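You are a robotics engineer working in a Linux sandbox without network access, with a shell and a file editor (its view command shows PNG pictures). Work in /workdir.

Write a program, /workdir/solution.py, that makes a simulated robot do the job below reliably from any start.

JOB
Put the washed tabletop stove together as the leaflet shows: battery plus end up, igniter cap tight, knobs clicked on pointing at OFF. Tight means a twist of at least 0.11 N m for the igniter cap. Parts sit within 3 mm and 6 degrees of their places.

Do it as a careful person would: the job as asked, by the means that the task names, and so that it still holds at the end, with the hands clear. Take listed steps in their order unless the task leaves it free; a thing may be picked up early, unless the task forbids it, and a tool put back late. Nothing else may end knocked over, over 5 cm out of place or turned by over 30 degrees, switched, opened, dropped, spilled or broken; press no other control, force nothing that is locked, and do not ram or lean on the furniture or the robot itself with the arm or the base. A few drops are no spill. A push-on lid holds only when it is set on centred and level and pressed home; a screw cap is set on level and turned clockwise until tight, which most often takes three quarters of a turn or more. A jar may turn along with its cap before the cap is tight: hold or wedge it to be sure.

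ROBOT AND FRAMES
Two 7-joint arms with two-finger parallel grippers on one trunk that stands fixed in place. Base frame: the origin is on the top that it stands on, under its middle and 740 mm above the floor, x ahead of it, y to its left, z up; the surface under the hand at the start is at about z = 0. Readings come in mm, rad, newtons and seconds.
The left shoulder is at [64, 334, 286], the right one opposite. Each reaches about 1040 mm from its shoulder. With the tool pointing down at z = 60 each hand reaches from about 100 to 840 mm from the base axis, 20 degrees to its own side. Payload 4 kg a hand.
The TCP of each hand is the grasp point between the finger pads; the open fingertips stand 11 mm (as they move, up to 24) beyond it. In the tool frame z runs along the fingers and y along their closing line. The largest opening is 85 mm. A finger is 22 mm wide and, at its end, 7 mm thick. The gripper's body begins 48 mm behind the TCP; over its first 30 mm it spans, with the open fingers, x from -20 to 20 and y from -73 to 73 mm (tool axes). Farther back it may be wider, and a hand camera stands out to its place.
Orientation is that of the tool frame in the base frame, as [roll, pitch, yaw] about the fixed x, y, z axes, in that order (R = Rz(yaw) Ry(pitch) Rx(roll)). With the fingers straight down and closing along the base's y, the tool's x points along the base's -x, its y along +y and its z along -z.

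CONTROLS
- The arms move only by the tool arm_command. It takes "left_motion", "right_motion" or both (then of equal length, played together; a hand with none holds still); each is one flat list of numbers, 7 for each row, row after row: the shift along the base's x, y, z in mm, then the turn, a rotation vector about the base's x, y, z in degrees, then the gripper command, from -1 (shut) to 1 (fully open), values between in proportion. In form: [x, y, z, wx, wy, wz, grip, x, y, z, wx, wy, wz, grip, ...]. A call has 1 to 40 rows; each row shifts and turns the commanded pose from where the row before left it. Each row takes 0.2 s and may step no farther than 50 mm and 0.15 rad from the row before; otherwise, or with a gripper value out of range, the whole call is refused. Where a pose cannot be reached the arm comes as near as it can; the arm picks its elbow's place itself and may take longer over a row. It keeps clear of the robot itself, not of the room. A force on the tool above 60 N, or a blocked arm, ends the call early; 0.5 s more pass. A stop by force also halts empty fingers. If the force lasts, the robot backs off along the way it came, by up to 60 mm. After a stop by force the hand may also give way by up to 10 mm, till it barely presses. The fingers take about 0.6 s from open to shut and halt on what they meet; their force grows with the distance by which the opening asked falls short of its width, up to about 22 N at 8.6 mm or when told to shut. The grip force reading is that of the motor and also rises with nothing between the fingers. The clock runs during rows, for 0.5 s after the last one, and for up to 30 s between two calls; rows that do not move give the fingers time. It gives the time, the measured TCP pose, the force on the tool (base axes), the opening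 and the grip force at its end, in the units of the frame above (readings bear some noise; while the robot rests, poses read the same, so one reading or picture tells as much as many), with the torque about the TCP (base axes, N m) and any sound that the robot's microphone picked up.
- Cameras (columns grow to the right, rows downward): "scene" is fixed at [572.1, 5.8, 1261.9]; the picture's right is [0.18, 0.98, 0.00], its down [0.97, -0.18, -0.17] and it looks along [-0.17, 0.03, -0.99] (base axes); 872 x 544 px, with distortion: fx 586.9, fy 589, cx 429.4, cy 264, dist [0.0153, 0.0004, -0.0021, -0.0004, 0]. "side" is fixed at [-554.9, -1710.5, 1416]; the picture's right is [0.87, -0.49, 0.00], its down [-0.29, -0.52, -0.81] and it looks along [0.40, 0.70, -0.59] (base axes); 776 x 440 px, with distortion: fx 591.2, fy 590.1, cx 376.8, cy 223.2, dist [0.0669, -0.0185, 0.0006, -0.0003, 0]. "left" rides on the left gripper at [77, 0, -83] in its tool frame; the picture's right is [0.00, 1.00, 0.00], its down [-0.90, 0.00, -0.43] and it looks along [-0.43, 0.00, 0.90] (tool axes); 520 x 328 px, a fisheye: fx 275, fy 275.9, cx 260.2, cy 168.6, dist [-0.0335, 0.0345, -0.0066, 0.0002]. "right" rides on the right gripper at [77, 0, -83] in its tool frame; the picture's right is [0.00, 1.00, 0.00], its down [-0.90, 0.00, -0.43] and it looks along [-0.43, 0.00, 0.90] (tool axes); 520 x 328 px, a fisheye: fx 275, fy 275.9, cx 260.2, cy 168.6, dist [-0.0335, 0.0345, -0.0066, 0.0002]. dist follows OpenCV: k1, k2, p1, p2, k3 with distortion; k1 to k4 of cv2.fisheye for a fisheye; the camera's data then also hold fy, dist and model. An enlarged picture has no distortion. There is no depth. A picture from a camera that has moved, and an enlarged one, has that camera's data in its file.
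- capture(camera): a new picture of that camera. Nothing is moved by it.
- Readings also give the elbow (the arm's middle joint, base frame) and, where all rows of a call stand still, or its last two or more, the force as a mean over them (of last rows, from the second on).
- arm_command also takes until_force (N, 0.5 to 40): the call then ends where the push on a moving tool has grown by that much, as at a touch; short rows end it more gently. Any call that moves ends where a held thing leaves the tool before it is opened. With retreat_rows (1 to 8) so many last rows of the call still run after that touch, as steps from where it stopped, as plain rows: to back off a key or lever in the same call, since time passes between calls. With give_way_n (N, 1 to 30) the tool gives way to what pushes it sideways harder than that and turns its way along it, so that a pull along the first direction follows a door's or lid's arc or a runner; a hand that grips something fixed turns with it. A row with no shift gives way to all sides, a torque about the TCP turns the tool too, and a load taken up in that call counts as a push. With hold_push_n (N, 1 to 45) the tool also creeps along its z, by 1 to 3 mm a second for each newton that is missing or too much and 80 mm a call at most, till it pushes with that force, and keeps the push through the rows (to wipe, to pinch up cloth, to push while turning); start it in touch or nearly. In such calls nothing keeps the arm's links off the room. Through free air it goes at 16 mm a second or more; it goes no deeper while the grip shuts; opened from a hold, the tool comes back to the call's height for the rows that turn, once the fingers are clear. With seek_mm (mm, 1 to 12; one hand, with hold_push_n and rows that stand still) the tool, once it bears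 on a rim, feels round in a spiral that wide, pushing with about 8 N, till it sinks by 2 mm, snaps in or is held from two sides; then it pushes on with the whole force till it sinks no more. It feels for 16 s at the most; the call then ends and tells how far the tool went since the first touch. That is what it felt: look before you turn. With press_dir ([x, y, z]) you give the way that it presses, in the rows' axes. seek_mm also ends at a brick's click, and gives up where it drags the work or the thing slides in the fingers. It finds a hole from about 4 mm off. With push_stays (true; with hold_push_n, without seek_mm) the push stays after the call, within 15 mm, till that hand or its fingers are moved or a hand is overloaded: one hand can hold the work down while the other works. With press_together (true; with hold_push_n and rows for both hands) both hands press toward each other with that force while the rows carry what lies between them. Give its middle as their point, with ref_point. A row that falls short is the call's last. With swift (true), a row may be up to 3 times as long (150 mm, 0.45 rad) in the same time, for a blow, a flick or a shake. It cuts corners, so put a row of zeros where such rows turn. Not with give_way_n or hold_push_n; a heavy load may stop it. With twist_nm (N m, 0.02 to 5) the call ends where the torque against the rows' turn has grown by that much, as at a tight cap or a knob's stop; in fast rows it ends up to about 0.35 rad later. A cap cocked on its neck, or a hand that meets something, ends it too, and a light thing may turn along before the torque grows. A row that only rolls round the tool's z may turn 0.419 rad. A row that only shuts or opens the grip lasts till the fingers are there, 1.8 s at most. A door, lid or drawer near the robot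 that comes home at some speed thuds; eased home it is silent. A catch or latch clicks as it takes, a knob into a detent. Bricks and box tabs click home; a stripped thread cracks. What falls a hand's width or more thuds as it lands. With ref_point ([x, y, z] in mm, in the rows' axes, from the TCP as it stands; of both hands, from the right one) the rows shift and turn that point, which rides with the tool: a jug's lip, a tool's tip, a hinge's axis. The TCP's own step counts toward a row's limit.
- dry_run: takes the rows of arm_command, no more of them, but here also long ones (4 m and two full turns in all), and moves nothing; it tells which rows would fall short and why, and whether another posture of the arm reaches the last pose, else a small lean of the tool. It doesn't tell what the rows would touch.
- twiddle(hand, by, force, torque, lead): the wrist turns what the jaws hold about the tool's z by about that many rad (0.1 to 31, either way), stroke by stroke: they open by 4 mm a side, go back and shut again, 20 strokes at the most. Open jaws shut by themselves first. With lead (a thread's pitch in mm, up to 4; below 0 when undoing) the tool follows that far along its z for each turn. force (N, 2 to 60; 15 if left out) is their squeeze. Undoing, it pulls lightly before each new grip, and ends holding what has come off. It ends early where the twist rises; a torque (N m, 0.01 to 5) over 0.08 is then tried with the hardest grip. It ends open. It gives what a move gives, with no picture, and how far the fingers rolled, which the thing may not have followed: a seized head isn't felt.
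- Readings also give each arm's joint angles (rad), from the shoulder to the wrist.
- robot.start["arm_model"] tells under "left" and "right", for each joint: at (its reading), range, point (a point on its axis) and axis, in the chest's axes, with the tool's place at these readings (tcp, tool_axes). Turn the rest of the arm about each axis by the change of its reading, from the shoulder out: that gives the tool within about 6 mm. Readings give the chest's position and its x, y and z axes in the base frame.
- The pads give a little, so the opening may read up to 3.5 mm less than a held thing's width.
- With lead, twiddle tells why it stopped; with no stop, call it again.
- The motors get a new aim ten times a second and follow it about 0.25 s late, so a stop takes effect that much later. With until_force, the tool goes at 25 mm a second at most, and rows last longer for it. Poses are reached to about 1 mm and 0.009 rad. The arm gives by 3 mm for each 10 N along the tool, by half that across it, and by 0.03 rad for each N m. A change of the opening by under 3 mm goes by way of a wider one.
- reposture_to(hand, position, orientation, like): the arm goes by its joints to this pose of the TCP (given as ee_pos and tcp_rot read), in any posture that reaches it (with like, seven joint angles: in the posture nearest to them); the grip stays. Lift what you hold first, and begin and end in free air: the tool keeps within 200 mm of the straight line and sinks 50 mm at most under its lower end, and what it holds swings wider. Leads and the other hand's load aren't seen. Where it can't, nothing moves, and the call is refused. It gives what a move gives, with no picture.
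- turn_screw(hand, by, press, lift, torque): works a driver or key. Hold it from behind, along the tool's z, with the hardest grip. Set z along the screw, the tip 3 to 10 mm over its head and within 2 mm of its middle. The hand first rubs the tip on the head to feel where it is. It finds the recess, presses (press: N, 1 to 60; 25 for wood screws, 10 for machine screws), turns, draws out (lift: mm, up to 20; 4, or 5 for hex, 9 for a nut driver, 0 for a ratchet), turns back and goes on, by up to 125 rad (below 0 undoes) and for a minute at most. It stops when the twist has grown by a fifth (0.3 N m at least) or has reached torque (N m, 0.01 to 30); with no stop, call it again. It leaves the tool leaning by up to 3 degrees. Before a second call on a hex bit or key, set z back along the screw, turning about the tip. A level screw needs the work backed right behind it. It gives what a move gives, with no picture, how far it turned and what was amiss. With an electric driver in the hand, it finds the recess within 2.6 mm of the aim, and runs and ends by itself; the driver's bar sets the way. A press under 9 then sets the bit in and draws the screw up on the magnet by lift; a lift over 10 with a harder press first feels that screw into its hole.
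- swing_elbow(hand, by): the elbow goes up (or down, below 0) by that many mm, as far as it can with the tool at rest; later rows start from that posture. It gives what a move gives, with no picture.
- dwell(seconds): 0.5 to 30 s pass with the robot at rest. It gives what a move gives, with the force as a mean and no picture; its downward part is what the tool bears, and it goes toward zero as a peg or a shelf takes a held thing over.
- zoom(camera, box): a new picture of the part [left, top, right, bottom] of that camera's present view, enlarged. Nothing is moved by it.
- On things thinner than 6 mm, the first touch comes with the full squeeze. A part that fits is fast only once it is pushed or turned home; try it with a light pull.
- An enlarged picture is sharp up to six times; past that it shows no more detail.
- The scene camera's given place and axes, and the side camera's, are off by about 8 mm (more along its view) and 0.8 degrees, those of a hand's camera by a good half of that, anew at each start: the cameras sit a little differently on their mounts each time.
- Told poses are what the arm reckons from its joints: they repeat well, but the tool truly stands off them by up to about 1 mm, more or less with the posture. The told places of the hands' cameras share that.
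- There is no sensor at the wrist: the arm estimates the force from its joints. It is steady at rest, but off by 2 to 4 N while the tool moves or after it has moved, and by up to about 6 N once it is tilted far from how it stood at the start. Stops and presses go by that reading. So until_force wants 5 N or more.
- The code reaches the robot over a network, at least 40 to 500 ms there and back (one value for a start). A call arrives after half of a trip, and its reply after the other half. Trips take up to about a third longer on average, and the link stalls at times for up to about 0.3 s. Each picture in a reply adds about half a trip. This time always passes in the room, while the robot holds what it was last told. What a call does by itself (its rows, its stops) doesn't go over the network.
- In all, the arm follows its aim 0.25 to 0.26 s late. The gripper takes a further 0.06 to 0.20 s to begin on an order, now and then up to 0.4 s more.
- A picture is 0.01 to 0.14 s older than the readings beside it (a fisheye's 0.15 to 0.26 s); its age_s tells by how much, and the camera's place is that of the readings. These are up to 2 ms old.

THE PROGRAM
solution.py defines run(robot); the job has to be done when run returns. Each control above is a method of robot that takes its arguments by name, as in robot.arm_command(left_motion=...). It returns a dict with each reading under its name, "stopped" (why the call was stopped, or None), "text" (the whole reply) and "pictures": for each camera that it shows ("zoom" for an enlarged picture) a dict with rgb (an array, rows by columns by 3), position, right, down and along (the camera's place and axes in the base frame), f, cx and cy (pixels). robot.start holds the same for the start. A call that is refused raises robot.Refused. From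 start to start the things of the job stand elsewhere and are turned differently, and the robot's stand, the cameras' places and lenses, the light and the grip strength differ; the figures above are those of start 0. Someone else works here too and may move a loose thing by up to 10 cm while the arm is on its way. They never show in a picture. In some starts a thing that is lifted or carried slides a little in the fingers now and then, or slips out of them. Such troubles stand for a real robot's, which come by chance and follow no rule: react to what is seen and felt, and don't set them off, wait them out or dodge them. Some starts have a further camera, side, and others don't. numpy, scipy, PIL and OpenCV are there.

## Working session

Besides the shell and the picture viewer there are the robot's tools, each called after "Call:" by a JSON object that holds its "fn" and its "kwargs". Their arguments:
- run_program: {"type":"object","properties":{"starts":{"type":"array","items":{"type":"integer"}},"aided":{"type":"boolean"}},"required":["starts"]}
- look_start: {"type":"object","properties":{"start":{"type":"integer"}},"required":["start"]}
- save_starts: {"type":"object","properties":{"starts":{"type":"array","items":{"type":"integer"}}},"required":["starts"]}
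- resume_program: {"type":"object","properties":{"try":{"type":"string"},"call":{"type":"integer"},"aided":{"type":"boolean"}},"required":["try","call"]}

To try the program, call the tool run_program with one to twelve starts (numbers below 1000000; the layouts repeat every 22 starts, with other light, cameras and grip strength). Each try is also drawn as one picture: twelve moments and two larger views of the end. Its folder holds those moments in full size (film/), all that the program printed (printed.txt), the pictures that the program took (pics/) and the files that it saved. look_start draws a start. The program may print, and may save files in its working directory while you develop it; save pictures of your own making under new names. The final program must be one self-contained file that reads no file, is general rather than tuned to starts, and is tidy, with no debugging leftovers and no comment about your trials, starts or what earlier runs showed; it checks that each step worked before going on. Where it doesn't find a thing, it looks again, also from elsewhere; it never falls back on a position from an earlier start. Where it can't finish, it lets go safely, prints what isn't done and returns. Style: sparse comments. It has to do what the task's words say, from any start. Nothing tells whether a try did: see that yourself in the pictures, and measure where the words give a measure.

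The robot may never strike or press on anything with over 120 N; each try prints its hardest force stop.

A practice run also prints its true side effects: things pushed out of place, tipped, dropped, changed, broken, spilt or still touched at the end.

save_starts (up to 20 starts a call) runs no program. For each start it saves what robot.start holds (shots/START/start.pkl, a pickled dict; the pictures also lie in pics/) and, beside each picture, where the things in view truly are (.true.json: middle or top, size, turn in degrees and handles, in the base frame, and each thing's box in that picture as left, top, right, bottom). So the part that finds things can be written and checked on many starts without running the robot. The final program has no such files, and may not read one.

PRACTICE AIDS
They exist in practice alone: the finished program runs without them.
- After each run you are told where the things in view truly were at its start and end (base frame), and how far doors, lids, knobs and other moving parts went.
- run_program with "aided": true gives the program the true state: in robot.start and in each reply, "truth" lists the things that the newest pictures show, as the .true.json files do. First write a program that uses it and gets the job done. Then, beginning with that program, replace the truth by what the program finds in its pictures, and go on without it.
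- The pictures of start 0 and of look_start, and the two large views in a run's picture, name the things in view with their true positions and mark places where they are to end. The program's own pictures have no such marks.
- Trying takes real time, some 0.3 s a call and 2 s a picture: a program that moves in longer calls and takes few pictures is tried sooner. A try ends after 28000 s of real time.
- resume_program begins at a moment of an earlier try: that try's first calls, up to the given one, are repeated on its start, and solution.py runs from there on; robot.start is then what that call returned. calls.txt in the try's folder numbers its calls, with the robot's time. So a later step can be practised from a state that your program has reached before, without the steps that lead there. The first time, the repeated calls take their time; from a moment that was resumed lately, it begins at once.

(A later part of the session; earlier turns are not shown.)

```bash
cd /workdir; cat dev/p2_vision.py
```

```text
# ---------------------------------------------------------------- vision

ON_LEVEL = (10, 10, 0.3, 0.01, 0.01, 10)
RAY_STEPS = np.array([2.5, 4.5, 7, 10, 13, 17, 21, 26, 31, 37, 43, 50, 58, 67, 77, 88, 100, 115, 135, 160])


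def ramp(value, low, high):
    return np.clip((value - low) / (high - low), 0, 1)


def colour_match(name, tone):
    """How well log colours, taken against the colour of the table nearby, match a named paint."""
    red, green, blue = (tone[..., i] for i in range(3))
    warm, yellow = red - green, green - blue
    return {
        'red': lambda: ramp(warm - yellow, 0.12, 0.26) * ramp(warm, -0.06, 0.02),
        'green': lambda: ramp(yellow - warm, 0.06, 0.14) * ramp(warm, -0.02, -0.07) * ramp(yellow, -0.25, -0.1),
        'bare': lambda: ramp(yellow - warm, 0.4, 0.2),
        'brass': lambda: ramp(yellow, 0.1, 0.3) * ramp(warm, 0.25, 0.1),
        'dark': lambda: ramp(red, -0.35, -0.65) * ramp(warm + yellow, 0.05, -0.15),
        'glossy': lambda: (0.3 + 0.7 * ramp(red, -0.35, -0.65)) * ramp(warm + yellow, 0.05, -0.15),
        'pale': lambda: ramp(warm, 0.2, -0.05) * ramp(green, -1, -0.6),
        'grey': lambda: ramp(warm + yellow, -0.1, -0.3) * ramp(green, -0.8, -0.5),
        'mirror': lambda: 0.4 + 0.6 * ramp(warm + yellow, -0.1, -0.3),
        'table': lambda: ramp(np.hypot(warm, yellow), 0.24, 0.14),
    }[name]()


def directions(log_picture):
    """Edge normals as unit vectors of the doubled angle, fading where the picture is flat."""
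    gx, gy = (cv2.Sobel(log_picture, cv2.CV_32F, *d, scale=1 / 8) for d in ((1, 0), (0, 1)))
    ones = np.ones(3, np.float32)
    xx, yy, xy = (gx * gx) @ ones, (gy * gy) @ ones, (gx * gy) @ ones
    return np.dstack([xx - yy, 2 * xy]) / (xx + yy + 0.07 ** 2)[..., None]


def doubled(normals):
    return np.stack([normals[..., 0] ** 2 - normals[..., 1] ** 2, 2 * normals[..., 0] * normals[..., 1]], -1)


def sample(picture, pixels):
    grid = np.atleast_2d(pixels.astype(np.float32).reshape(len(pixels), -1, 2))
    values = cv2.remap(picture, grid, None, cv2.INTER_LINEAR, borderMode=cv2.BORDER_REPLICATE)
    return values.reshape(*pixels.shape[:-1], -1)


def shaded(points, eye, balls, margin=0):
    """Which points lie behind a ball as seen from eye."""
    balls = np.reshape(balls, (-1, 4))
    rays = (points - eye) / norm(points - eye, axis=1, keepdims=True)
    along = np.maximum(rays @ (balls[:, :3] - eye).T, 0)
    return (((balls[:, :3] - eye) ** 2).sum(1) - along ** 2 < (balls[:, 3] + margin) ** 2).any(1)


class View:
    """An enlarged picture, which is free of distortion. Fingers and the balls of arms may hide parts of it."""

    def __init__(self, camera, picture, holder, fingers=(), balls=()):
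        self.camera, self.holder, self.fingers, self.balls = camera, holder, list(fingers), balls
        self.f, self.centre = picture['f'], np.array([picture['cx'], picture['cy']])
        self.rgb = cv2.GaussianBlur(picture['rgb'].astype(np.float32), (0, 0), 0.7)
        self.size = np.array(self.rgb.shape[1::-1])
        self.tone = np.log(self.rgb + 12)
        self.tone -= self.table_tones(cv2.resize(self.tone, None, fx=0.2, fy=0.2, interpolation=cv2.INTER_AREA))

    def table_tones(self, tones):
        hue = tones[..., :2] - tones[..., 1:]
        wood = ((hue > [0.14, 0.1]) & (hue < [0.6, 0.7])).all(2)
        if wood.mean() > min(0.33, self.camera.table_share):
            self.camera.table_tone, self.camera.table_share = np.median(tones[wood], 0), wood.mean()
        usual = self.camera.table_tone
        weight = (norm(hue - (usual[:2] - usual[1:]), axis=2) < 0.13).astype(np.float32)
        local = (cv2.GaussianBlur((tones - usual) * weight[..., None], (0, 0), 6)
                 / (cv2.GaussianBlur(weight, (0, 0), 6)[..., None] + 0.02))
        return cv2.resize(usual + local, tuple(self.size.tolist()))

    @property
    def pose(self):
        return self.holder @ self.camera.mount

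    def project(self, points):
        q = carried(inv(self.pose), points)
        return q[..., :2] / np.maximum(q[..., 2:], 1) * self.f + self.centre

    def normals(self, points, tangents):
        along = self.project(points + 0.1 * tangents) - self.project(points)
        return along[..., ::-1] * [1, -1] / (norm(along, axis=-1, keepdims=True) + 1e-9)

    def inside(self, points, margin=4):
        pixels = self.project(points)
        return ((pixels > margin) & (pixels < self.size - 1 - margin)).all(-1)

    def scale(self, point):
        """Pixels for each mm at that point."""
        return self.f / max(30, carried(inv(self.pose), point)[2])

    def onto_level(self, points, z):
        eye = self.pose[:3, 3]
        return eye + (points - eye) * (z - eye[2]) / (points[..., 2:] - eye[2])

    def point_at(self, pixel, z):
        return self.onto_level(carried(self.pose, np.r_[(pixel - self.centre) / self.f, 1]), z)

    def unhidden(self, points, things):
        towards = self.pose[:3, 3] - points
        towards /= norm(towards, axis=1, keepdims=True)
        probes = points[:, None] + towards[:, None] * RAY_STEPS[:, None]
        free = np.ones(probes.shape[:2], bool)
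        for thing in things:
            near = (norm(probes - thing.middle(), axis=2) < thing.shape.reach) & free.all(1, keepdims=True)
            if near.any():
                free[near] = thing.distance(probes[near]) > (1.5 if thing.kind == 'fingers' else -0.25)
        return free.all(1)

    def own_edges(self, thing, marks=True):
        eye = carried(inv(thing.pose), self.pose[:3, 3])
        edges = moved_edges(thing.pose, thing.shape.edges(eye, marks))
        return edges[self.unhidden(edges[:, :3], [thing])]

    def in_sight(self, points, others=()):
        seen = self.inside(points) & ~shaded(points, self.pose[:3, 3], self.balls)
        seen[seen] = self.unhidden(points[seen], [*self.fingers, *others])
        return seen

    def seen_edges(self, things, others):
        edges = [(self.own_edges(t), [o for o in (*things, *others) if o is not t]) for t in things]
        return np.vstack([own[self.in_sight(own[:, :3], rest)] for own, rest in edges])

    def shows(self, paint, points):
        return colour_match(paint, sample(self.tone, self.project(points))).mean(-1)

    def edge_offsets(self, edges, reach):
        """For each model edge point: how many pixels off the nearest clear edge lies, and how clear it is."""
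        pixels, normals = self.project(edges[:, :3]), self.normals(edges[:, :3], edges[:, 3:])
        steps = np.arange(-reach - 1.5, reach + 1.6, 0.5)
        line = pixels[:, None] + normals[:, None] * steps[:, None]
        sideways = (normals[:, ::-1] * [1, -1])[:, None]
        left, middle, right = (sample(self.rgb, line + k * sideways) for k in (-1, 0, 1))
        profile = (left + middle + right) / 3
        slope = norm(profile[:, 2:] - profile[:, :-2], axis=2)
        across = norm(right - left, axis=2)[:, 2:-2] / 2
        inner, steps = slope[:, 1:-1], steps[2:-2]
        peaks = (inner >= slope[:, :-2]) & (inner > slope[:, 2:]) & (across < 0.55 * inner + 1)
        clear = peaks * ramp(inner / (profile[:, 2:-2].mean(2) + 40), 0.025, 0.25) ** 0.5
        rows, best = np.arange(len(edges)), (clear * np.exp(-0.7 * (steps / reach) ** 2)).argmax(1)
        a, b, c = (slope[rows, best + k] for k in range(3))
        return steps[best] + 0.25 * np.clip((a - c) / (a - 2 * b + c - 1e-9), -1, 1), clear[rows, best], normals


def fit(views, things, spread, slack, others=(), camera_spread=(1e-4,) * 6, frame=None):
    """Moves the things as one, and the camera on its mount, till their edges lie on the pictures' edges.

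    The spreads tell how unsure each of the frame's six freedoms is; slack is how many mm the edges may be off.
    """
    prior = 1 / np.r_[spread, camera_spread].astype(float) ** 2
    origin = shift(*things[0].pose[:3, 3]) if frame is None else frame
    total, seen = np.zeros(12), {}
    for stage, share in enumerate((1, 0.6, 0.35, 0.15, 0)):
        rows = []
        for view in views:
            if stage in (0, 3):
                seen[view] = moved_edges(inv(origin), view.seen_edges(things, others))
            edges = moved_edges(origin, seen[view])
            if len(edges) < 8:
                continue
            reach = max(2.0, share * slack * view.scale(edges[:, :3].mean(0)))
            offsets, clear, normals = view.edge_offsets(edges, reach)
            q = carried(inv(view.pose), edges[:, :3])
            local = np.c_[normals, -(normals * q[:, :2]).sum(1) / q[:, 2]] * view.f / q[:, 2:]
            pull = local @ view.pose[:3, :3].T @ origin[:3, :3]
            rows.append(np.c_[pull, np.radians(np.cross(seen[view][:, :3], pull)),
                              -local, -np.radians(np.cross(q, local)), offsets, clear, np.full(len(q), reach)])
        if not rows:
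            return
        rows = np.vstack(rows)
        jacobian, (offsets, clear, reach) = rows[:, :12], rows[:, 12:].T
        step = np.zeros(12)
        for i in range(6):
            weights = 0.15 * clear / (1 + ((offsets - jacobian @ step) / np.maximum(1, reach * 0.7 ** i)) ** 2) ** 2
            step = np.linalg.solve(jacobian.T * weights @ jacobian + np.diag(prior),
                                   jacobian.T * weights @ offsets - prior * total)
        total += step
        motion = origin @ nudged(shift(), step[:6]) @ inv(origin)
        origin = motion @ origin
        for t in things:
            t.pose = motion @ t.pose
        views[0].camera.mount = views[0].camera.mount @ nudged(shift(), step[6:])


def appraise(view, thing, others=(), paint_weight=0.85):
    """From 0 to 1, how well the picture shows the thing in its pose."""
    edges = view.own_edges(thing)
    edges = edges[view.unhidden(edges[:, :3], others)]
    seen = view.in_sight(edges[:, :3])
    if seen.sum() < 20:
        return 0.0
    allowed = max(1.0, 0.45 * view.scale(thing.middle()))
    offsets, clear, _ = view.edge_offsets(edges[seen], allowed + 0.5)
    rays = edges[seen, :3] - view.pose[:3, 3]
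    lengths = ramp(norm(np.cross(rays, edges[seen, 3:]), axis=1) / norm(rays, axis=1), -0.01, 0.25)
    score = np.average(ramp(clear, 0, 0.4) * (abs(offsets) < allowed), weights=lengths) * ramp(seen.mean(), 0.1, 0.45)
    for name, points in thing.shape.paints:
        points = carried(thing.pose, points)
        seen = view.in_sight(points, [thing, *others])
        if seen.mean() > 0.12:
            score *= 1 - paint_weight * ramp(view.shows(name, points[seen]), 0.65, 0.1)
    return float(score)


class Level:
    """The picture laid flat on a level plane round a point."""

    def __init__(self, view, middle, extent):
        self.view, self.middle = view, middle
        self.cell = max(0.7, extent / 290)
        self.half = int(extent / self.cell)
        to_base = np.array([[self.cell, 0, middle[0] - self.half * self.cell],
                            [0, self.cell, middle[1] - self.half * self.cell], [0, 0, middle[2]], [0, 0, 1]])
        lens = np.array([[view.f, 0, view.centre[0]], [0, view.f, view.centre[1]], [0, 0, 1]])
        smooth = cv2.GaussianBlur(view.tone, (0, 0), 0.5 * self.cell * view.scale(middle))
        self.tone = cv2.warpPerspective(smooth, lens @ inv(view.pose)[:3] @ to_base, (2 * self.half + 1,) * 2,
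                                        flags=cv2.INTER_LINEAR | cv2.WARP_INVERSE_MAP)
        self.directions = cv2.split(directions(self.tone))
        self.paint = lru_cache(None)(lambda name: colour_match(name, self.tone))

    def correlate(self, picture, points, weights):
        cells = np.round((self.view.onto_level(points, self.middle[2]) - self.middle)[:, :2] / self.cell).astype(int)
        size = min(abs(cells).max(), self.half)
        cells = np.clip(cells, -size, size) + size
        kernel = np.zeros((2 * size + 1,) * 2, np.float32)
        np.add.at(kernel, (cells[:, 1], cells[:, 0]), weights / len(points))
        return cv2.filter2D(picture, -1, kernel, borderType=cv2.BORDER_CONSTANT)

    def likely_places(self, thing, reach):
        """Poses, shifted by up to reach, in which the thing's rims and paints match, with how well they do."""
        edges = self.view.own_edges(thing, marks=False)
        along = np.subtract(*(self.view.onto_level(edges[:, :3] + k * edges[:, 3:], self.middle[2]) for k in (0.1, 0)))
        wanted = -doubled(along / (norm(along, axis=1, keepdims=True) + 1e-9))
        match = np.maximum(sum(self.correlate(self.directions[i], edges[:, :3], wanted[:, i]) for i in (0, 1)), 0)
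        for name, points in thing.shape.paints:
            points = carried(thing.pose, points)
            points = points[self.view.unhidden(points, [thing])]
            if len(points):
                match *= 0.3 + 0.7 * self.correlate(self.paint(name), points, 1.0)
        match = cv2.GaussianBlur(match, (0, 0), 0.7)
        peaks = np.argwhere((match == cv2.dilate(match, np.ones((9, 9), np.uint8))) & (match > 0.14))
        offsets = (peaks[:, ::-1] - self.half) * self.cell
        return [(match[tuple(peak)], shift(*offset) @ thing.pose) for peak, offset in zip(peaks, offsets)
                if abs(offset).max() <= reach]


def best_poses(view, poses, edges, paints=(), blur=0.4):
    """The poses sorted by how well these edges and paints show in them; blur is in mm."""
    poses = np.array(poses)

    def placed(points, origin=1):
        return points @ poses[:, :3, :3].transpose(0, 2, 1) + origin * poses[:, None, :3, 3]

    points = placed(edges[:, :3])
    wanted = doubled(view.normals(points, placed(edges[:, 3:], 0)))
    found = cv2.GaussianBlur(directions(view.tone), (0, 0), max(0.3, blur * view.scale(points[0].mean(0))))
    scores = ((sample(found, view.project(points)) * wanted).sum(2) * view.inside(points)).mean(1)
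    for name, spots in paints:
        scores += 0.5 * view.shows(name, placed(spots))
    return poses[np.argsort(-scores)]


def find(view, kind, poses, reach, count=1, others=(), spread=ON_LEVEL, plausible=bool):
    """Things of that kind near any of these poses, the best first."""
    levels, places, found = {}, [], []
    for guess in (Thing(kind, pose) for pose in poses):
        middle = np.r_[guess.middle()[:2], np.median(view.own_edges(guess, marks=False)[:, 2])]
        key = tuple(np.round(middle / 12))
        if key not in levels:
            levels[key] = Level(view, middle, reach + guess.shape.reach)
        places += levels[key].likely_places(guess, reach)
    guesses = (Thing(kind, pose) for _, pose in sorted(places, key=lambda place: -place[0])[:150])
    for thing in islice(filter(plausible, guesses), count + 1 + min(len(poses), 6)):
        shape = thing.shape
        if len(shape.marks):
            rims_only = Thing(kind, thing.pose, Shape(shape.tubes, rims=[shape.rims]))
            fit([view], [rims_only], spread, 2.5, others)
            turned = [rims_only.pose @ turn('z', a) for a in range(360)]
            thing.pose = best_poses(view, turned, shape.marks, shape.mark_paints)[0]
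        fit([view], [thing], spread, 2.5, others)
        thing.score, thing.view = appraise(view, thing, others), view
        found.append(thing)
    return sorted(found, key=lambda t: -t.score)


class Camera:
    """The scene camera, or the one that rides on an arm."""

    def __init__(self, robot, name, arms, arm=None):
        self.robot, self.name, self.arms, self.arm = robot, name, arms, arm
        picture = robot.start['pictures'][name]
        self.f, self.centre = picture['f'], np.array([picture['cx'], picture['cy']])
        self.size = np.array(picture['rgb'].shape[1::-1])
        axes = Rotation.from_matrix(np.transpose([picture['right'], picture['down'], picture['along']])).as_matrix()
        self.mount = inv(self.holder()) @ pose_of(picture['position'], axes)
        self.table_tone, self.table_share = np.log(np.float32([150, 108, 76])), 0.08

    def holder(self):
        return self.arm.tool if self.arm else shift()

    def pixels(self, points, holder=None):
        q = carried(inv((self.holder() if holder is None else holder) @ self.mount), points)
        aside = norm(q[:, :2], axis=1, keepdims=True) + 1e-9
        spread = np.arctan2(aside, q[:, 2:]) if self.arm else aside / np.maximum(q[:, 2:], 1)
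        return self.centre + self.f * spread * q[:, :2] / aside

    def look(self, points):
        pixels = self.pixels(points)
        return self.zoom(pixels.min(0), pixels.max(0))

    def zoom(self, low, high):
        limit = self.centre * [0.12, 0] if self.arm else 0
        low = np.clip(low, limit, self.size - limit - 60)
        high = np.clip(high, low + 60, self.size - limit)
        picture = self.robot.zoom(camera=self.name, box=[int(v) for v in (*low, *high)])['pictures']['zoom']
        fingers = [Thing('fingers', self.arm.tool, finger_shape(self.arm.opening))] if self.arm else []
        balls = np.vstack([arm.balls() for arm in self.arms if arm is not self.arm])
        return View(self, picture, self.holder(), fingers, balls)
```

```bash
cd /workdir; cat dev/p3_arm.py
```

```text
# ---------------------------------------------------------------- arms

UPPER_ARM, FOREARM, WRIST = 420.8, 314.3, 309.5
JOINT_LIMITS = np.array([2.95, 2.1, 2.95, 2.5, 2.95, 2.0, 2.98])
ROW_MM, ROW_DEGREES = 45, 8.4
Route = namedtuple('Route', 'legs swept joints')


class Trouble(Exception):
    pass


def heading_of(tool):
    """The bearing of the hand's camera side."""
    return bearing(tool[:3, 1]) + 90


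def between(a, b, mm=ROW_MM, degrees=ROW_DEGREES):
    """Poses after a up to b, no farther apart than the given steps."""
    step = step_between(a, b)
    count = int(np.ceil(max(norm(step[:3]) / mm, norm(step[3:]) / degrees, 1e-6)))
    return [nudged(a, step * (i + 1) / count) for i in range(count)]


def gap_between(balls, others):
    return (norm(balls[:, None, :3] - others[:, :3], axis=2) - balls[:, 3:] - others[:, 3]).min()


class Arm:
    """One arm: its kinematics, its readings and its rows. Joint angles have the same signs on both sides."""

    def __init__(self, robot, readings, name):
        self.robot, self.readings, self.name = robot, readings, name
        self.side = 1 if name == 'left' else -1
        self.signs = np.array([-1, 1, 1, 1, 1, 1, 1] if name == 'left' else [1, 1, -1, 1, -1, 1, -1])
        self.shoulder = np.array([60, 330 * self.side, 285.8])
        self.width = 85

    def reading(self, name):
        return np.array(self.readings[f'{self.name}_{name}'], float)

    @property
    def tool(self):
        return pose_of(self.reading('ee_pos'), Rotation.from_euler('xyz', self.reading('tcp_rot')).as_matrix())

    @property
    def joints(self):
        return self.reading('joint angles') * self.signs

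    @property
    def opening(self):
        return float(np.clip(self.reading('opening'), 0, 85))

    def to_wrist(self, tool):
        return tool[:3, 3] - WRIST * tool[:3, 2] - self.shoulder

    def polar_pose(self, azimuth, radius, z, twist=0):
        return shift(*self.shoulder[:2], z) @ turn('z', azimuth) @ shift(radius) @ turn('z', twist) @ DOWN

    def posture(self, tool):
        """Joint angles with the elbow on top."""
        w = self.to_wrist(tool)
        bend = np.arccos(np.clip((w @ w - UPPER_ARM ** 2 - FOREARM ** 2) / (2 * UPPER_ARM * FOREARM), -1, 1))
        pitch = (np.arctan2(norm(w[:2]), w[2])
                 - np.arctan2(FOREARM * np.sin(bend), UPPER_ARM + FOREARM * np.cos(bend)))
        rest = turn('y', -np.degrees(pitch + bend)) @ turn('z', -bearing(w)) @ tool @ turn('z', 180)
        roll = wrap(bearing(rest[:3, 2]), 180)
        rest = turn('z', -roll) @ rest
        return np.array([np.radians(bearing(w)), pitch, 0, bend, np.radians(roll),
                         np.arctan2(rest[0, 2], rest[2, 2]), np.arctan2(rest[1, 0], rest[1, 1])])

    def strain(self, tool):
        """0 for an easy pose, rising to 1 at the end of what the joints allow."""
        q = self.posture(tool)
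        twist = abs(wrap(heading_of(tool) - np.degrees(q[0])))
        to_other_shoulder = norm(self.to_wrist(tool) + [0, 2 * self.shoulder[1], 0])
        return max(0, (abs(q[0]) - 1.8) / 0.7, (0.25 - q[1]) / 0.17, (q[3] - 2.3) / 0.18, (0.8 - q[3]) / 0.5,
                   (abs(q[4]) - 0.6) / 0.7, (q[5] - 1.7) / 0.25, (0.5 - q[5]) / 0.3, (twist - 110) / 52,
                   (abs(q[6]) - 2.3) / 0.55, (200 - to_other_shoulder) / 30)

    def chain(self, q):
        """Elbow, wrist, tool pose and Jacobian."""
        frame, points, axes = shift(*self.shoulder), [], []
        for angle, axis, length in zip(np.degrees(q), 'zyzyzyz', (0, 0, UPPER_ARM, 0, FOREARM, 0, WRIST)):
            points.append(frame[:3, 3])
            axes.append(frame[:3, 'xyz'.index(axis)])
            frame = frame @ turn(axis, angle) @ shift(z=length)
        jacobian = np.c_[np.cross(axes, frame[:3, 3] - np.array(points)), np.degrees(axes)].T
        return points[3], points[5], frame @ turn('z', 180), jacobian

    def follow(self, q, goal):
        """The joint angles that a row leads to: the arm moves its joints as little as it can."""
        for gain in (0.5, 1, 1):
            _, _, tool, jacobian = self.chain(q)
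            q = q + gain * np.linalg.lstsq(jacobian, step_between(tool, goal), rcond=None)[0]
        return q

    def link_balls(self, q):
        elbow, wrist, _, _ = self.chain(q)
        return np.vstack([np.linspace([*self.shoulder, 62], [*elbow, 62], 8)[1:],
                          np.linspace([*elbow, 56], [*wrist, 52], 7)[1:]])

    def balls(self, q=None):
        q = self.joints if q is None else q
        return np.vstack([self.link_balls(q), carried(self.chain(q)[2], hand_balls(round(self.opening)))])

    def call(self, control, **arguments):
        self.readings.update({'heard': '', **getattr(self.robot, control)(**arguments)})
        return self.readings['stopped']

    def rows(self, steps, **options):
        """Plays the steps and returns why they were stopped, if they were."""
        for i in range(0, len(steps), 40):
            motion = [float(v) for step in steps[i:i + 40] for v in (*step, self.width / 42.5 - 1)]
            stopped = self.call('arm_command', **{f'{self.name}_motion': motion}, **options)
            if stopped:
                return stopped
        return None

    def glide(self, *goals, mm=ROW_MM, rest=0, **options):
        poses = [self.tool]
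        for goal in goals:
            poses += between(poses[-1], goal, mm)
        return self.rows([step_between(a, b) for a, b in zip(poses, poses[1:])] + [np.zeros(6)] * rest, **options)

    def is_at(self, goal):
        return norm(step_between(self.tool, goal)) < 6

    def move(self, *goals, mm=ROW_MM, rest=0):
        """Glides through free air, where nothing should hold the arm up."""
        stopped = self.glide(*goals, mm=mm, rest=rest)
        if stopped or not self.is_at(goals[-1]):
            raise Trouble(stopped or f'the {self.name} arm fell short')

    def descend(self, goal, *heights):
        """Goes down over the goal till it touches; each stage first takes out the drift of the one before."""
        for z in heights:
            above = self.tool[2, 3] - goal[2, 3] - 3
            if above > z and self.glide(shift(z=above) @ goal, shift(z=z) @ goal, mm=4.5, until_force=8):
                return

    def grip(self, width):
        self.width = width
        self.rows([np.zeros(6)])

    def roll(self, degrees):
        """Turns the hand clockwise about its own axis."""
        count = int(abs(degrees) / ROW_DEGREES) + 1
        return self.rows([np.r_[0, 0, 0, self.tool[:3, 2] * degrees / count]] * count)

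    def reposture(self, tool):
        """Goes to the pose with the elbow on top or, if there is no way, at least swings the elbow up."""
        try:
            return self.call('reposture_to', hand=self.name, position=tool[:3, 3].tolist(),
                             orientation=Rotation.from_matrix(tool[:3, :3]).as_euler('xyz').tolist(),
                             like=(self.posture(tool) * self.signs).tolist())
        except self.robot.Refused:
            return self.call('swing_elbow', hand=self.name, by=200)


class Room:
    """What stands in the way. Outside the area that the things span there may be walls, or clutter on the right."""

    def __init__(self):
        self.things = []
        pole = [(-160 * t, 0, 0, 22, 60 + 610 * t, 150 + 610 * t) for t in np.linspace(0, 1, 9)]
        bracket = [(x, 0, 0, r, 0, 122) for x, r in ((-75, 38), (-35, 34), (0, 48), (45, 34))]
        self.mast = Thing('mast', shift(), Shape(pole + bracket + [(-140, 0, 0, 75, 700, 960)]))
        self.pillars = Thing('pillars', shift(), Shape([(60, y, 0, 52, 0, 345) for y in (-330, 330)]))
        self.parked = {side: Thing('upper arm', shift(60, 330 * side), Shape(
            [(0, 0, 0, 84, 225, 370)] + [(0, side * z / 4, 0, 60, 225 + z, 325 + z) for z in range(100, 400, 50)]))
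            for side in (-1, 1)}
        self.place_walls(0)

    def of_kind(self, kind):
        return [t for t in self.things if t.kind == kind]

    def tall_things(self, arm):
        return [self.mast, self.parked[-arm.side]] + self.of_kind('leaflet')

    def place_walls(self, margin):
        points = np.vstack([(600, 402), (0, -402)]
                           + [carried(t.pose, t.shape.edges()[:, :3])[:, :2] + margin for t in self.things])
        self.corner, self.right_edge = points.max(0), points[:, 1].min() - 2 * margin

    def gap(self, balls, skip=(), among=None):
        gaps = [(self.corner - balls[:, :2] - balls[:, 3:]).min()]
        for t in among or [self.mast, self.pillars] + self.things:
            near = balls[norm(balls[:, :3] - t.middle(), axis=1) - balls[:, 3] < t.shape.reach + 25]
            if len(near) and t not in skip:
                gaps.append((t.distance(near[:, :3]) - near[:, 3]).min())
        return min(gaps)

    def columns(self, skip=()):
        """Upright cylinders (x, y, radius, top) that cover everything, also parts that were moved unseen."""
        columns = [self.mast.shape.tubes[:, [0, 1, 3, 5]], self.pillars.shape.tubes[:, [0, 1, 3, 5]],
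                   [(300, self.right_edge - 10040, 10000, 140), (0, 0, 10000, 50)]]
        for t in self.things:
            if t.kind in ('stove', 'leaflet'):
                x0, x1, y0, y1 = t.shape.boxes[0, 1:5]
                grid = product(np.linspace(x0 + 15, x1 - 15, 10), np.linspace(y0 + 15, y1 - 15, 10))
                tops = carried(t.pose, [(x, y, t.shape.height, 22) for x, y in grid])
                columns.append(tops[:, [0, 1, 3, 2]])
            elif t not in skip:
                top = carried(t.pose, [(0, 0, 0), (0, 0, t.shape.height)])[:, 2].max()
                lying = np.sin(np.radians(tilt_of(t.pose)))
                columns.append([(*t.middle()[:2], t.shape.radius + lying * t.shape.height / 2,
                                 top + lying * t.shape.radius)])
        return np.vstack(columns)


def load_balls(shape, pose):
    """Balls that cover the footprint of a held part."""
    size = min(shape.radius, 9)
    rings = [around(r, z, int(r / 3) + 1) for r in np.arange(shape.radius - size, -0.1, -28)
             for z in {size, max(size, shape.height - size)}]
    return carried(pose, np.insert(np.vstack(rings), 3, size, axis=1))


def headroom(balls, columns, margin):
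    """How far the balls are above the columns that come within the margin of them."""
    near = norm(balls[:, None, :2] - columns[:, :2], axis=2) < balls[:, 3:] + columns[:, 2] + margin
    return np.where(near, balls[:, 2:3] - balls[:, 3:] - columns[:, 3], 1e3).min()


def arc(arm, start, goal, cruise):
    """Tool poses that take the wrist round the shoulder, at the cruise radius if there is one.

    This way the last joint never winds up.
    """
    ends = []
    for tool in (start, goal):
        w, heading = arm.to_wrist(tool), heading_of(tool)
        lean = step_between(DOWN, turn('z', -heading) @ tool)[3:]
        ends.append(np.r_[bearing(w), norm(w[:2]), tool[2, 3], wrap(heading - bearing(w)), lean])
    stops = np.linspace(*ends, 8)[[0, 1, 6, 7] if cruise else [0, 7]]
    stops[1:-1, 1] = cruise
    poses = [start]
    for a, b in zip(stops, stops[1:]):
        change = b - a
        length = np.hypot(np.radians(change[0]) * (a[1] + b[1]) / 2, change[1])
        count = int(max(length / 36, np.hypot(change[0] + change[3], norm(change[4:])) / 8)) + 1
        for azimuth, radius, z, twist, *lean in np.linspace(a, b, count + 1)[1:]:
            tool = turn('z', azimuth + twist) @ nudged(DOWN, np.r_[0, 0, 0, lean])
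            tool[:3, 3] = *(arm.polar_pose(azimuth, radius, 0)[:2, 3] + WRIST * tool[:2, 2]), z
            poses.append(tool)
    return poses


def plan_route(room, arm, q, start, goal, balls, skip=()):
    """The lowest free way for the balls that ride on the tool.

    Gives legs of poses, with the elbow to be put back on top between them, and the space swept; or None.
    """
    columns, options = room.columns(skip), []
    tall = columns[:, 3] > 270
    for cruise in (0, 290, 350, 410, 470, 530):
        poses = arc(arm, start, goal, cruise)
        margins = np.clip([min(apart(p, start), apart(p, goal)) for p in poses], 2, 22)
        lifts = [max(0, 18 - headroom(carried(p, balls), columns[~tall], m)) for p, m in zip(poses, margins)]
        z = np.array([p[2, 3] for p in poses])
        needed, index = z + lifts, np.arange(len(z))
        heights = np.max([z] + [needed[i] - 25 * np.maximum(abs(index - i) - 1, 0) for i in np.nonzero(lifts)[0]], 0)
        poses = [shift(z=h - p[2, 3]) @ p for p, h in zip(poses, heights)]
        options.append((heights.max() + 8 * len(poses), [start] + poses + [goal]))
        if not any(lifts) and len(poses) < 5:
            break
    for _, poses in sorted(options, key=lambda option: option[0]):
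        poses = [p for a, b in zip(poses, poses[1:]) if not np.allclose(a, b, atol=1e-4) for p in between(a, b)]
        route = rehearse(room, arm, q, poses or [goal], balls)
        if route:
            return route
    return None


def rehearse(room, arm, q, poses, balls):
    fixed = room.tall_things(arm)

    def gap(spheres, obstacles):
        return room.gap(spheres, among=obstacles)

    def sound(angles, tool):
        elbow, _, reached, _ = arm.chain(angles)
        return (norm(step_between(reached, tool)) < 1 and (abs(angles) < JOINT_LIMITS).all()
                and min(angles[3], angles[5]) > 0.12 and gap(arm.link_balls(angles), fixed) > least_arm
                and norm(elbow - arm.chain(arm.posture(tool))[0]) < 170 and abs(angles[2]) < 1.4)

    least_arm = min(5, gap(arm.link_balls(q), fixed) - 2)
    least_hand = min(2, gap(carried(arm.chain(q)[2], balls), fixed + [room.pillars]) - 2)
    legs, swept = [[]], []
    for tool in poses:
        after = arm.follow(q, tool)
        if not sound(after, tool):
            after = arm.follow(arm.posture(arm.chain(q)[2]), tool)
            legs.append([])
            if not sound(after, tool) or after[1] < 0.03 or len(legs) > 6:
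                return None
        if gap(carried(tool, balls), fixed + [room.pillars]) < least_hand:
            return None
        q = after
        legs[-1].append(tool)
        swept += [arm.link_balls(q), carried(tool, balls[balls[:, 3] > 8])]
    return Route(legs, np.vstack(swept), q)
```

```bash
cd /workdir; cat dev/p4_scene.py
```

```text
# ---------------------------------------------------------------- getting about and finding things

COUNTS = {'drip pan': 2, 'burner head': 2, 'flame ring': 2, 'burner cap': 2, 'pan support': 2, 'wok ring': 1,
          'igniter cap': 1, 'bezel': 2, 'knob': 2, 'holder': 1, 'battery': 1}
CELLS = np.array([(x, y, 10.0) for x in range(-30, 700, 35) for y in range(-800, 840, 35)])


def lying(kind):
    return shift(-SHAPES[kind].height / 2, 0, SHAPES[kind].radius) @ turn('y', 90)


def resting_poses(kind, spot):
    """Groups of poses in which the part may rest on the table."""
    groups = [[spot], [spot @ shift(z=50) @ DOWN]] if kind == 'battery' else [[spot]]
    if kind in ('battery', 'igniter cap'):
        groups.append([spot @ turn('z', a) @ lying(kind) for a in range(0, 360, 24)])
    return groups


def find_astray(view, kind, middles, reach, count=1, others=(), plausible=bool):
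    """Looks for a part that has come to rest on something else, so that it lies high or askew."""
    tilts = [(0, 360), (15, 45), (30, 30)] + [(75, 24), (90, 24), (105, 24)] * (kind in ('battery', 'igniter cap'))
    poses = [shift(*middle) @ turn('z', a) @ turn('y', tilt) @ shift(z=-SHAPES[kind].height / 2)
             for middle in middles for tilt, step in tilts for a in range(0, 360, step)]
    found = find(view, kind, poses, reach, count, others, (5, 5, 5, 8, 8, 10), plausible)
    for thing in found:
        thing.astray = True
    return found


def surroundings(thing, margin):
    """Points that enclose the thing."""
    shape = thing.shape
    return carried(thing.pose, np.vstack([around(shape.radius + margin, z, 16) for z in (0, shape.height)]
                                         + [[(0, 0, -margin), (0, 0, shape.height + margin)]]))


def clash(a, b):
    """Whether two sightings cannot both be true."""
    if {a.kind, b.kind} == {'battery', 'holder'}:
        return False
    if a.astray or b.astray:
        return 'stove' not in (a.kind, b.kind) and norm((a.middle() - b.middle())[:2]) < (25 if a.kind == b.kind else 6)
    if 'stove' in (a.kind, b.kind):
        return min(a.distance(b.middle()), b.distance(a.middle())) < 0
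    return norm(a.middle() - b.middle()) < 0.85 * (a.shape.tubes[0, 3] + b.shape.tubes[0, 3]) + 4


def evidence(thing):
    """A shape with more edges is less likely to match by chance."""
    return (thing.score - 0.35) * np.sqrt(len(thing.shape.edges()))


class Workplace:
    def __init__(self, robot):
        self.robot, self.readings, self.room = robot, dict(robot.start), Room()
        self.arms = [Arm(robot, self.readings, name) for name in ('left', 'right')]
        self.scene = Camera(robot, 'scene', self.arms)
        self.cameras = {arm: Camera(robot, arm.name, self.arms, arm) for arm in self.arms}
        self.unseen = np.ones(len(CELLS), bool)
        self.stove, self.area, self.dropped, self.calibrated, self.disproved = None, None, None, [], []

    def other(self, arm):
        return self.arms[arm is self.arms[0]]

    def riders(self, arm, load):
        """Balls that cover the hand and its load, in the tool frame."""
        balls = hand_balls(round(max(arm.width, arm.opening)))
        return np.vstack([balls, load_balls(load.shape, inv(arm.tool) @ load.pose)]) if load else balls

    def route(self, arm, goal, load=None):
        return plan_route(self.room, arm, arm.joints, arm.tool, goal, self.riders(arm, load), [load])

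    def parking(self, arm, space, leeway=45):
        """Legs that take the arm away from the space that the other one needs; None if it can't get clear."""
        def room_left(q, margin):
            balls = arm.balls(q)
            balls[:, 3] += np.minimum(margin, 10 + 10 * np.arange(len(balls)))
            return gap_between(balls[balls[:, 3] > min(margin + 6, 60)], space)

        now, neighbour = room_left(arm.joints, leeway), self.other(arm).balls()
        spots = [arm.polar_pose(arm.side * azimuth, radius, z) for azimuth in range(-30, 91, 10)
                 for radius, z in ((300, 190), (400, 200), (520, 200)) if now < 0]
        gaps = [(room_left(arm.posture(spot), leeway), spot) for spot in spots
                if self.room.gap(carried(spot, hand_balls(85))) > 0]
        for gap, spot in sorted(gaps, key=lambda pair: 0.04 * apart(pair[1], arm.tool) - min(pair[0], 65)):
            route = gap > now + 5 and room_left(arm.posture(spot), 10) > 0 and self.route(arm, spot)
            if route and gap_between(route.swept, neighbour) > min(20, gap_between(arm.balls(), neighbour) - 3):
                return route.legs + [[]] * int(room_left(route.joints, leeway) < min(0, gap - 3))
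        return [] if room_left(arm.joints, 10) > 0 else None

    def follow(self, arm, legs):
        """Tells whether the arm got to the end."""
        for i, leg in enumerate(legs):
            stopped = (i and arm.reposture(arm.tool)) or (leg and arm.glide(*leg, rest=2))
            if stopped:
                raise Trouble(stopped)
            if leg and not arm.is_at(leg[-1]):
                return False
        return True

    def travel(self, arm, goal, load=None):
        for leeway in (35, 70, 100):
            route = self.route(arm, goal, load)
            aside = route and self.parking(self.other(arm), route.swept, leeway)
            if aside is None:
                break
            self.follow(self.other(arm), aside)
            if self.follow(arm, route.legs):
                return
        raise Trouble(f'the {arm.name} arm finds no free way')

    def untangle(self):
        """Brings an arm whose shoulder starts bent backwards into the usual posture."""
        for arm in self.arms:
            if arm.joints[1] < 0:
                azimuth = bearing(arm.to_wrist(arm.tool))
                arm.reposture(arm.polar_pose(azimuth, 400, 300, 0.5 * wrap(heading_of(arm.tool) - azimuth)))

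    def loose(self):
        return [t for t in self.room.things if t.kind in COUNTS and t.kind != 'holder' and not t.fitted]

    def missing(self, trust=0.5):
        return [kind for kind, count in COUNTS.items()
                if sum(t.score >= trust for t in self.room.of_kind(kind)) < count]

    def note(self, thing):
        """Adds a sighting, unless better ones speak against it."""
        things = self.room.things
        rivals = [t for t in things if t.kind != 'leaflet' and not t.fitted and clash(t, thing)]
        kin = sorted((t for t in self.room.of_kind(thing.kind) if t not in rivals), key=lambda t: t.score)
        if len(kin) >= COUNTS[thing.kind]:
            rivals.append(kin[0])
        if all(evidence(t) < evidence(thing) for t in rivals):
            things[:] = [t for t in things if t not in rivals] + [thing]

    def doubt(self, things):
        """These are to be looked for again, and any clear new sighting overrules them."""
        for thing in things:
            thing.score = min(thing.score, 0.52)

    def disprove(self, thing):
        self.room.things.remove(thing)
        self.disproved.append(thing)

    def take_in(self, view, trust):
        middle = view.point_at(view.size / 2, 0)
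        reach = min(430, 0.55 * view.size.max() / view.scale(middle))
        if not self.stove:
            self.find_stove(view, shift(*middle), reach)
        for kind in self.missing(0.7):
            found = self.find_loose(view, kind, middle, reach, COUNTS[kind])
            hints = self.green_spots(view) if kind == 'battery' else []
            hints += [t.middle() for t in found if 0.3 < t.score < 0.75 and not hints]
            found += [t for hint in hints for t in self.find_loose(view, kind, hint, 20)]
            if kind == self.dropped and view.camera is self.scene:
                found += self.find_dropped(view, middle, reach)
            for thing in sorted(found, key=lambda t: -t.score):
                if thing.score >= trust and not any(t.kind == kind and apart(t.pose, thing.pose) < 12
                                                    for t in self.disproved):
                    self.note(thing)
        if self.area is None:
            self.room.place_walls(25 if self.calibrated else 0)

    def find_dropped(self, view, middle, reach):
        """Sightings from afar, each moved down its line of sight till it rests on something."""
        def plausible(guess):
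            sight = np.array([view.onto_level(guess.middle(), z) for z in range(0, 160, 10)])
            return (any(t.distance(sight).min() < guess.shape.reach for t in self.room.things if t.kind != 'leaflet')
                    and all(norm(sight - t.middle(), axis=1).min() > 9 for t in self.room.of_kind(self.dropped)))

        found = find_astray(view, self.dropped, [view.onto_level(middle, z) for z in (30, 95)], reach, 3, (), plausible)
        for thing in found:
            for z in range(200, 0, -3):
                thing.pose = shift(*(view.onto_level(thing.middle(), z) - thing.middle())) @ thing.pose
                rims = carried(thing.pose, thing.shape.rims[:, :3])
                if min(rims[:, 2].min(), *(t.distance(rims).min() for t in self.room.things)) < 0:
                    break
            thing.score *= 0.85
        return found

    def green_spots(self, view):
        green = cv2.GaussianBlur(colour_match('green', view.tone), (0, 0), 3)
        peaks = np.argwhere((green == cv2.dilate(green, np.ones((41, 41), np.uint8))) & (green > 0.2))
        spots = []
        for spot in (view.point_at(peak[::-1], 15) for peak in sorted(peaks, key=lambda peak: -green[tuple(peak)])):
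            if all(norm(spot - other) > 20 for other in spots):
                spots.append(spot)
        return [spot for spot in spots[:30] if self.on_table(view, Thing('battery', shift(*spot[:2])))][:4]

    def find_loose(self, view, kind, near, reach, count=1, others=()):
        others = others or self.room.of_kind('stove')
        found = [thing for poses in resting_poses(kind, shift(*near[:2]))
                 for thing in find(view, kind, poses, reach, count, others,
                                   plausible=lambda guess: reach < 30 or self.on_table(view, guess))]
        for holder in self.room.of_kind('holder') if kind == 'battery' else ():
            if abs(holder.middle() - near)[:2].max() < reach + 10:
                found = [t for t in found if norm((t.middle() - holder.middle())[:2]) > 20]
                found += [self.in_holder(view, holder, poses[0]) for poses in resting_poses(kind, shift(z=4))[:2]]
        for thing in found:
            thing.score *= 0.8 if thing.pose[2, 2] < -0.5 else 1
        return sorted(found, key=lambda t: -t.score)

    def on_table(self, view, thing):
        fixed = [self.room.mast, self.room.pillars, *self.room.of_kind('stove')]
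        if any(t.distance(thing.middle()) < 5 for t in fixed):
            return False
        ring = around(thing.shape.reach + 6, 0, 36) + thing.middle() * [1, 1, 0]
        ring = ring[view.in_sight(ring, [thing, *fixed])]
        return len(ring) > 5 and view.shows('table', ring) > 0.35

    def in_holder(self, view, holder, pose):
        battery, holder = Thing('battery', holder.pose @ pose), Thing('holder', holder.pose)
        fit([view], [battery, holder], ON_LEVEL, 4)
        fit([view], [battery], (0.3, 0.3, 0.1, 1, 1, 1), 1, [holder])
        battery.score, battery.view = appraise(view, battery, [holder]), view
        return battery

    def find_stove(self, view, near, reach):
        for burner in find(view, 'burner', [near], reach, 2):
            if burner.score > 0.55 and not self.stove:
                wide = view.camera.look(around(300, DECK) + burner.pose[:3, 3])
                poses = [burner.pose @ turn('z', a) @ shift(-x, -y) for x, y in BURNERS for a in np.arange(0, 360, 0.5)]
                stove = Thing('stove', best_poses(wide, poses, SHAPES['stove'].marks[::2], blur=1)[0])
                fit([wide], [stove], (10, 10, 8, 0.01, 0.01, 5), 5)
                if appraise(wide, stove) > 0.62:
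                    stove.score, stove.view, self.stove = 9, wide, stove
                    self.room.things[:] = [t for t in self.room.things if not clash(t, stove)] + [stove]

    def find_leaflet(self):
        """The leaflet leans back behind the stove; if it isn't seen, it may be anywhere there."""
        back = carried(self.stove.pose, self.stove.shape.marks[:, :3])[:, 0].max()
        poses = [shift(back + x, self.stove.pose[1, 3] + y) @ turn('z', yaw) @ turn('y', -60)
                 for x, y, yaw in product(range(0, 140, 5), range(-70, 71, 5), np.arange(-7.5, 8, 1.5))]
        edges = SHAPES['leaflet'].marks
        view = self.scene.look(np.vstack([carried(pose, edges[:, :3]) for pose in poses[::97]]))
        options = [Thing('leaflet', pose) for pose in best_poses(view, poses, edges[::2], blur=2.5)[:40:5]]
        for option in options:
            fit([view], [option], (10, 10, 2, 0.1, 0.5, 3), 6)
            option.score, option.view = appraise(view, option, [self.stove]), view
        best = max(options, key=lambda option: option.score)
        self.room.things += [best] if best.score > 0.55 else [
            Thing('leaflet', shift(back + x, self.stove.pose[1, 3] + y) @ turn('y', -60))
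            for x, y in product((15, 100), (-20, 20))]
        self.room.place_walls(0)

    def open_cells(self, balls):
        """The cells of the table that the scene camera sees past the robot."""
        fixed = [(*t[:2], z, t[3]) for t in (*self.room.mast.shape.tubes, *self.room.pillars.shape.tubes)
                 for z in np.arange(t[4] + t[3] / 2, t[5], t[3])]
        pixels = self.scene.pixels(CELLS)
        return (((pixels > 8) & (pixels < self.scene.size - 8)).all(1)
                & ~shaded(CELLS, self.scene.mount[:3, 3], np.vstack([fixed, *balls]), 8))

    def scan(self, done, trust, width=800):
        """Takes enlarged scene pictures of what hasn't been seen yet."""
        pixels, visible = self.scene.pixels(CELLS), self.open_cells([arm.balls() for arm in self.arms])
        per_mm = self.scene.f / self.scene.mount[2, 3]
        half = width / 2 * per_mm * self.scene.size / self.scene.size[0]
        covers = (abs(pixels[:, None] - pixels) < half - 45 * per_mm).all(2)
        while not done():
            gains = covers @ (self.unseen * visible * self.promise())
            best = gains.argmax()
            if gains[best] < 1.5:
                return
            self.take_in(self.scene.zoom(pixels[best] - half, pixels[best] + half), trust)
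            self.unseen &= ~(covers[best] & visible)

    def promise(self):
        """How likely each cell is to hold a part: they lie near one another."""
        spots = [t.middle() for t in self.room.things if t.kind != 'leaflet'] or [CELLS.mean(0)]
        nearest = norm(CELLS[:, None] - np.array(spots), axis=2).min(1)
        taken = [self.room.mast, self.room.pillars] + ([] if self.dropped else self.room.things)
        return np.all([t.distance(CELLS) > 15 for t in taken], 0) * (0.1 + ramp(nearest, 380, 180))

    def look_from_elsewhere(self, trust):
        """Moves the arm that uncovers most for the scene camera, or sees most with its own."""
        wanted, options = self.unseen * self.promise(), []
        for arm, azimuth, radius, twist in product(self.arms, range(-90, 91, 15), (350, 480), (0, -140, 140)):
            tool = arm.polar_pose(arm.side * azimuth, radius, 230, twist)
            balls = [arm.balls(arm.posture(tool)), self.other(arm).balls()]
            pixels = self.cameras[arm].pixels(CELLS, tool) / self.cameras[arm].size
            own = ((pixels > [0.16, 0.42]) & (pixels < [0.84, 0.92])).all(1) & (arm in self.calibrated)
            gain = wanted @ (own | self.open_cells(balls))
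            options.append((gain * (1 - abs(twist) / 700), wanted @ own, own, arm, tool))
        for gain, own_gain, own, arm, tool in sorted(options, key=lambda option: -option[0]):
            if gain > 0.3 and self.room.gap(carried(tool, hand_balls(85))) > 10 and self.route(arm, tool):
                arm.width = 85
                self.travel(arm, tool)
                if own_gain > 0.3:
                    self.take_in(self.cameras[arm].zoom((0, 70), self.cameras[arm].size), trust)
                    self.unseen &= ~own
                return True
        return False

    def survey(self, done):
        for trust, width in ((0.6, 800), (0.5, 560)):
            for _ in range(8):
                self.scan(done, trust, width)
                if done() or not self.look_from_elsewhere(trust):
                    break
            if done():
                return True
            self.unseen[:], self.disproved = True, []
            self.doubt(self.loose())
        return False

    def calibrate(self, arm):
        """Finds how the hand's camera sits, and the stove's exact pose, from three views of a burner."""
        camera, options, views = self.cameras[arm], [], []
        for burner in BURNERS:
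            x, y, _ = carried(self.stove.pose, [*burner, 0])
            azimuth = bearing(np.array([x, y]) - arm.shoulder[:2])
            first = 1 if wrap(heading_of(arm.tool) - azimuth) > 0 else -1
            tools = [shift(x, y, z) @ turn('z', azimuth + first * twist) @ DOWN
                     for z, twist in ((170, 95), (150, 0), (150, -85))]
            gap = min(self.room.gap(carried(tool, hand_balls(85))) for tool in tools)
            options.append((max(map(arm.strain, tools)) + ramp(gap, 20, 0) + apart(tools[0], arm.tool) / 4000, tools))
        arm.width = 85
        for tool in min(options, key=lambda option: option[0])[1]:
            if self.route(arm, tool):
                self.travel(arm, tool)
                views.append(camera.zoom(camera.size * [0.17, 0.12], camera.size * [0.83, 1]))
        if len(views) < 2:
            return
        stove = Thing('stove', self.stove.pose.copy())
        stove.pose[2, 3] = 0
        spot = min((stove.pose @ shift(*burner) for burner in BURNERS), key=lambda pose: apart(pose, arm.tool))
        sightings = [(view, b.pose[:2, 3]) for view in views for b in find(view, 'burner', [spot], 55,
                     spread=(10, 10, 8, 0.01, 0.01, 0.01))[:1] if b.score > 0.4]
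        if len(sightings) < 2:
            return
        terms = np.vstack([np.c_[np.eye(2), -view.holder[:2, :2]] for view, _ in sightings])
        solved = np.linalg.lstsq(terms, np.concatenate([xy for _, xy in sightings]), rcond=None)[0]
        stove.pose = shift(*(solved[:2] - spot[:2, 3])) @ stove.pose
        told, camera.mount = camera.mount, shift(*solved[2:]) @ camera.mount
        for slack in (7, 4, 2):
            fit(views, [stove], (10, 10, 0.01, 0.01, 0.01, 2), slack, camera_spread=(5, 5, 7, 0.5, 0.5, 0.5))
        if min(appraise(view, stove) for view in views) < 0.4:
            camera.mount = told
            return
        if not self.calibrated:
            self.align_scene(stove.pose)
        self.calibrated.append(arm)

    def align_scene(self, stove_pose):
        """Corrects the scene camera by the stove's true pose, and with it all that it has found."""
        before = self.scene.mount
        pivot, seen = stove_pose[:3, 3] - before[:3, 3], self.stove.pose[:3, 3] - before[:3, 3]
        tip = np.degrees(np.cross(seen, pivot) / norm(seen) / norm(pivot))
        self.scene.mount = nudged(before, np.r_[pivot * (1 - norm(seen) / norm(pivot)), tip])
        self.stove.pose = stove_pose
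        for slack in (6, 3):
            fit([self.stove.view], [self.stove], (1e-3,) * 6, slack, camera_spread=(8, 8, 12, 0.8, 0.8, 0.8))
        for thing in self.room.things:
            if thing is not self.stove and thing.view:
                height, upright = thing.middle()[2], turn('z', -yaw_of(thing.pose)) @ thing.pose
                thing.pose = self.scene.mount @ inv(before) @ thing.pose
                middle = thing.view.onto_level(thing.middle(), height)
                thing.pose = turn('z', yaw_of(thing.pose)) @ upright
                thing.pose = shift(*(middle - thing.middle())) @ thing.pose

    def find_everything(self):
        self.untangle()
        if not self.survey(lambda: self.stove):
            raise Trouble('the stove is not to be seen')
        self.find_leaflet()
        for arm in self.arms * 2:
            if arm not in self.calibrated:
                self.scan(lambda: not self.missing(0.7), 0.6)
                self.calibrate(arm)
        if not self.calibrated:
            raise Trouble('the hand cameras do not show the stove')
        self.room.place_walls(25)
        self.survey(lambda: not self.missing())
        self.area = cv2.convexHull(np.float32([t.middle()[:2] for t in self.room.things if t.kind != 'leaflet']))
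```

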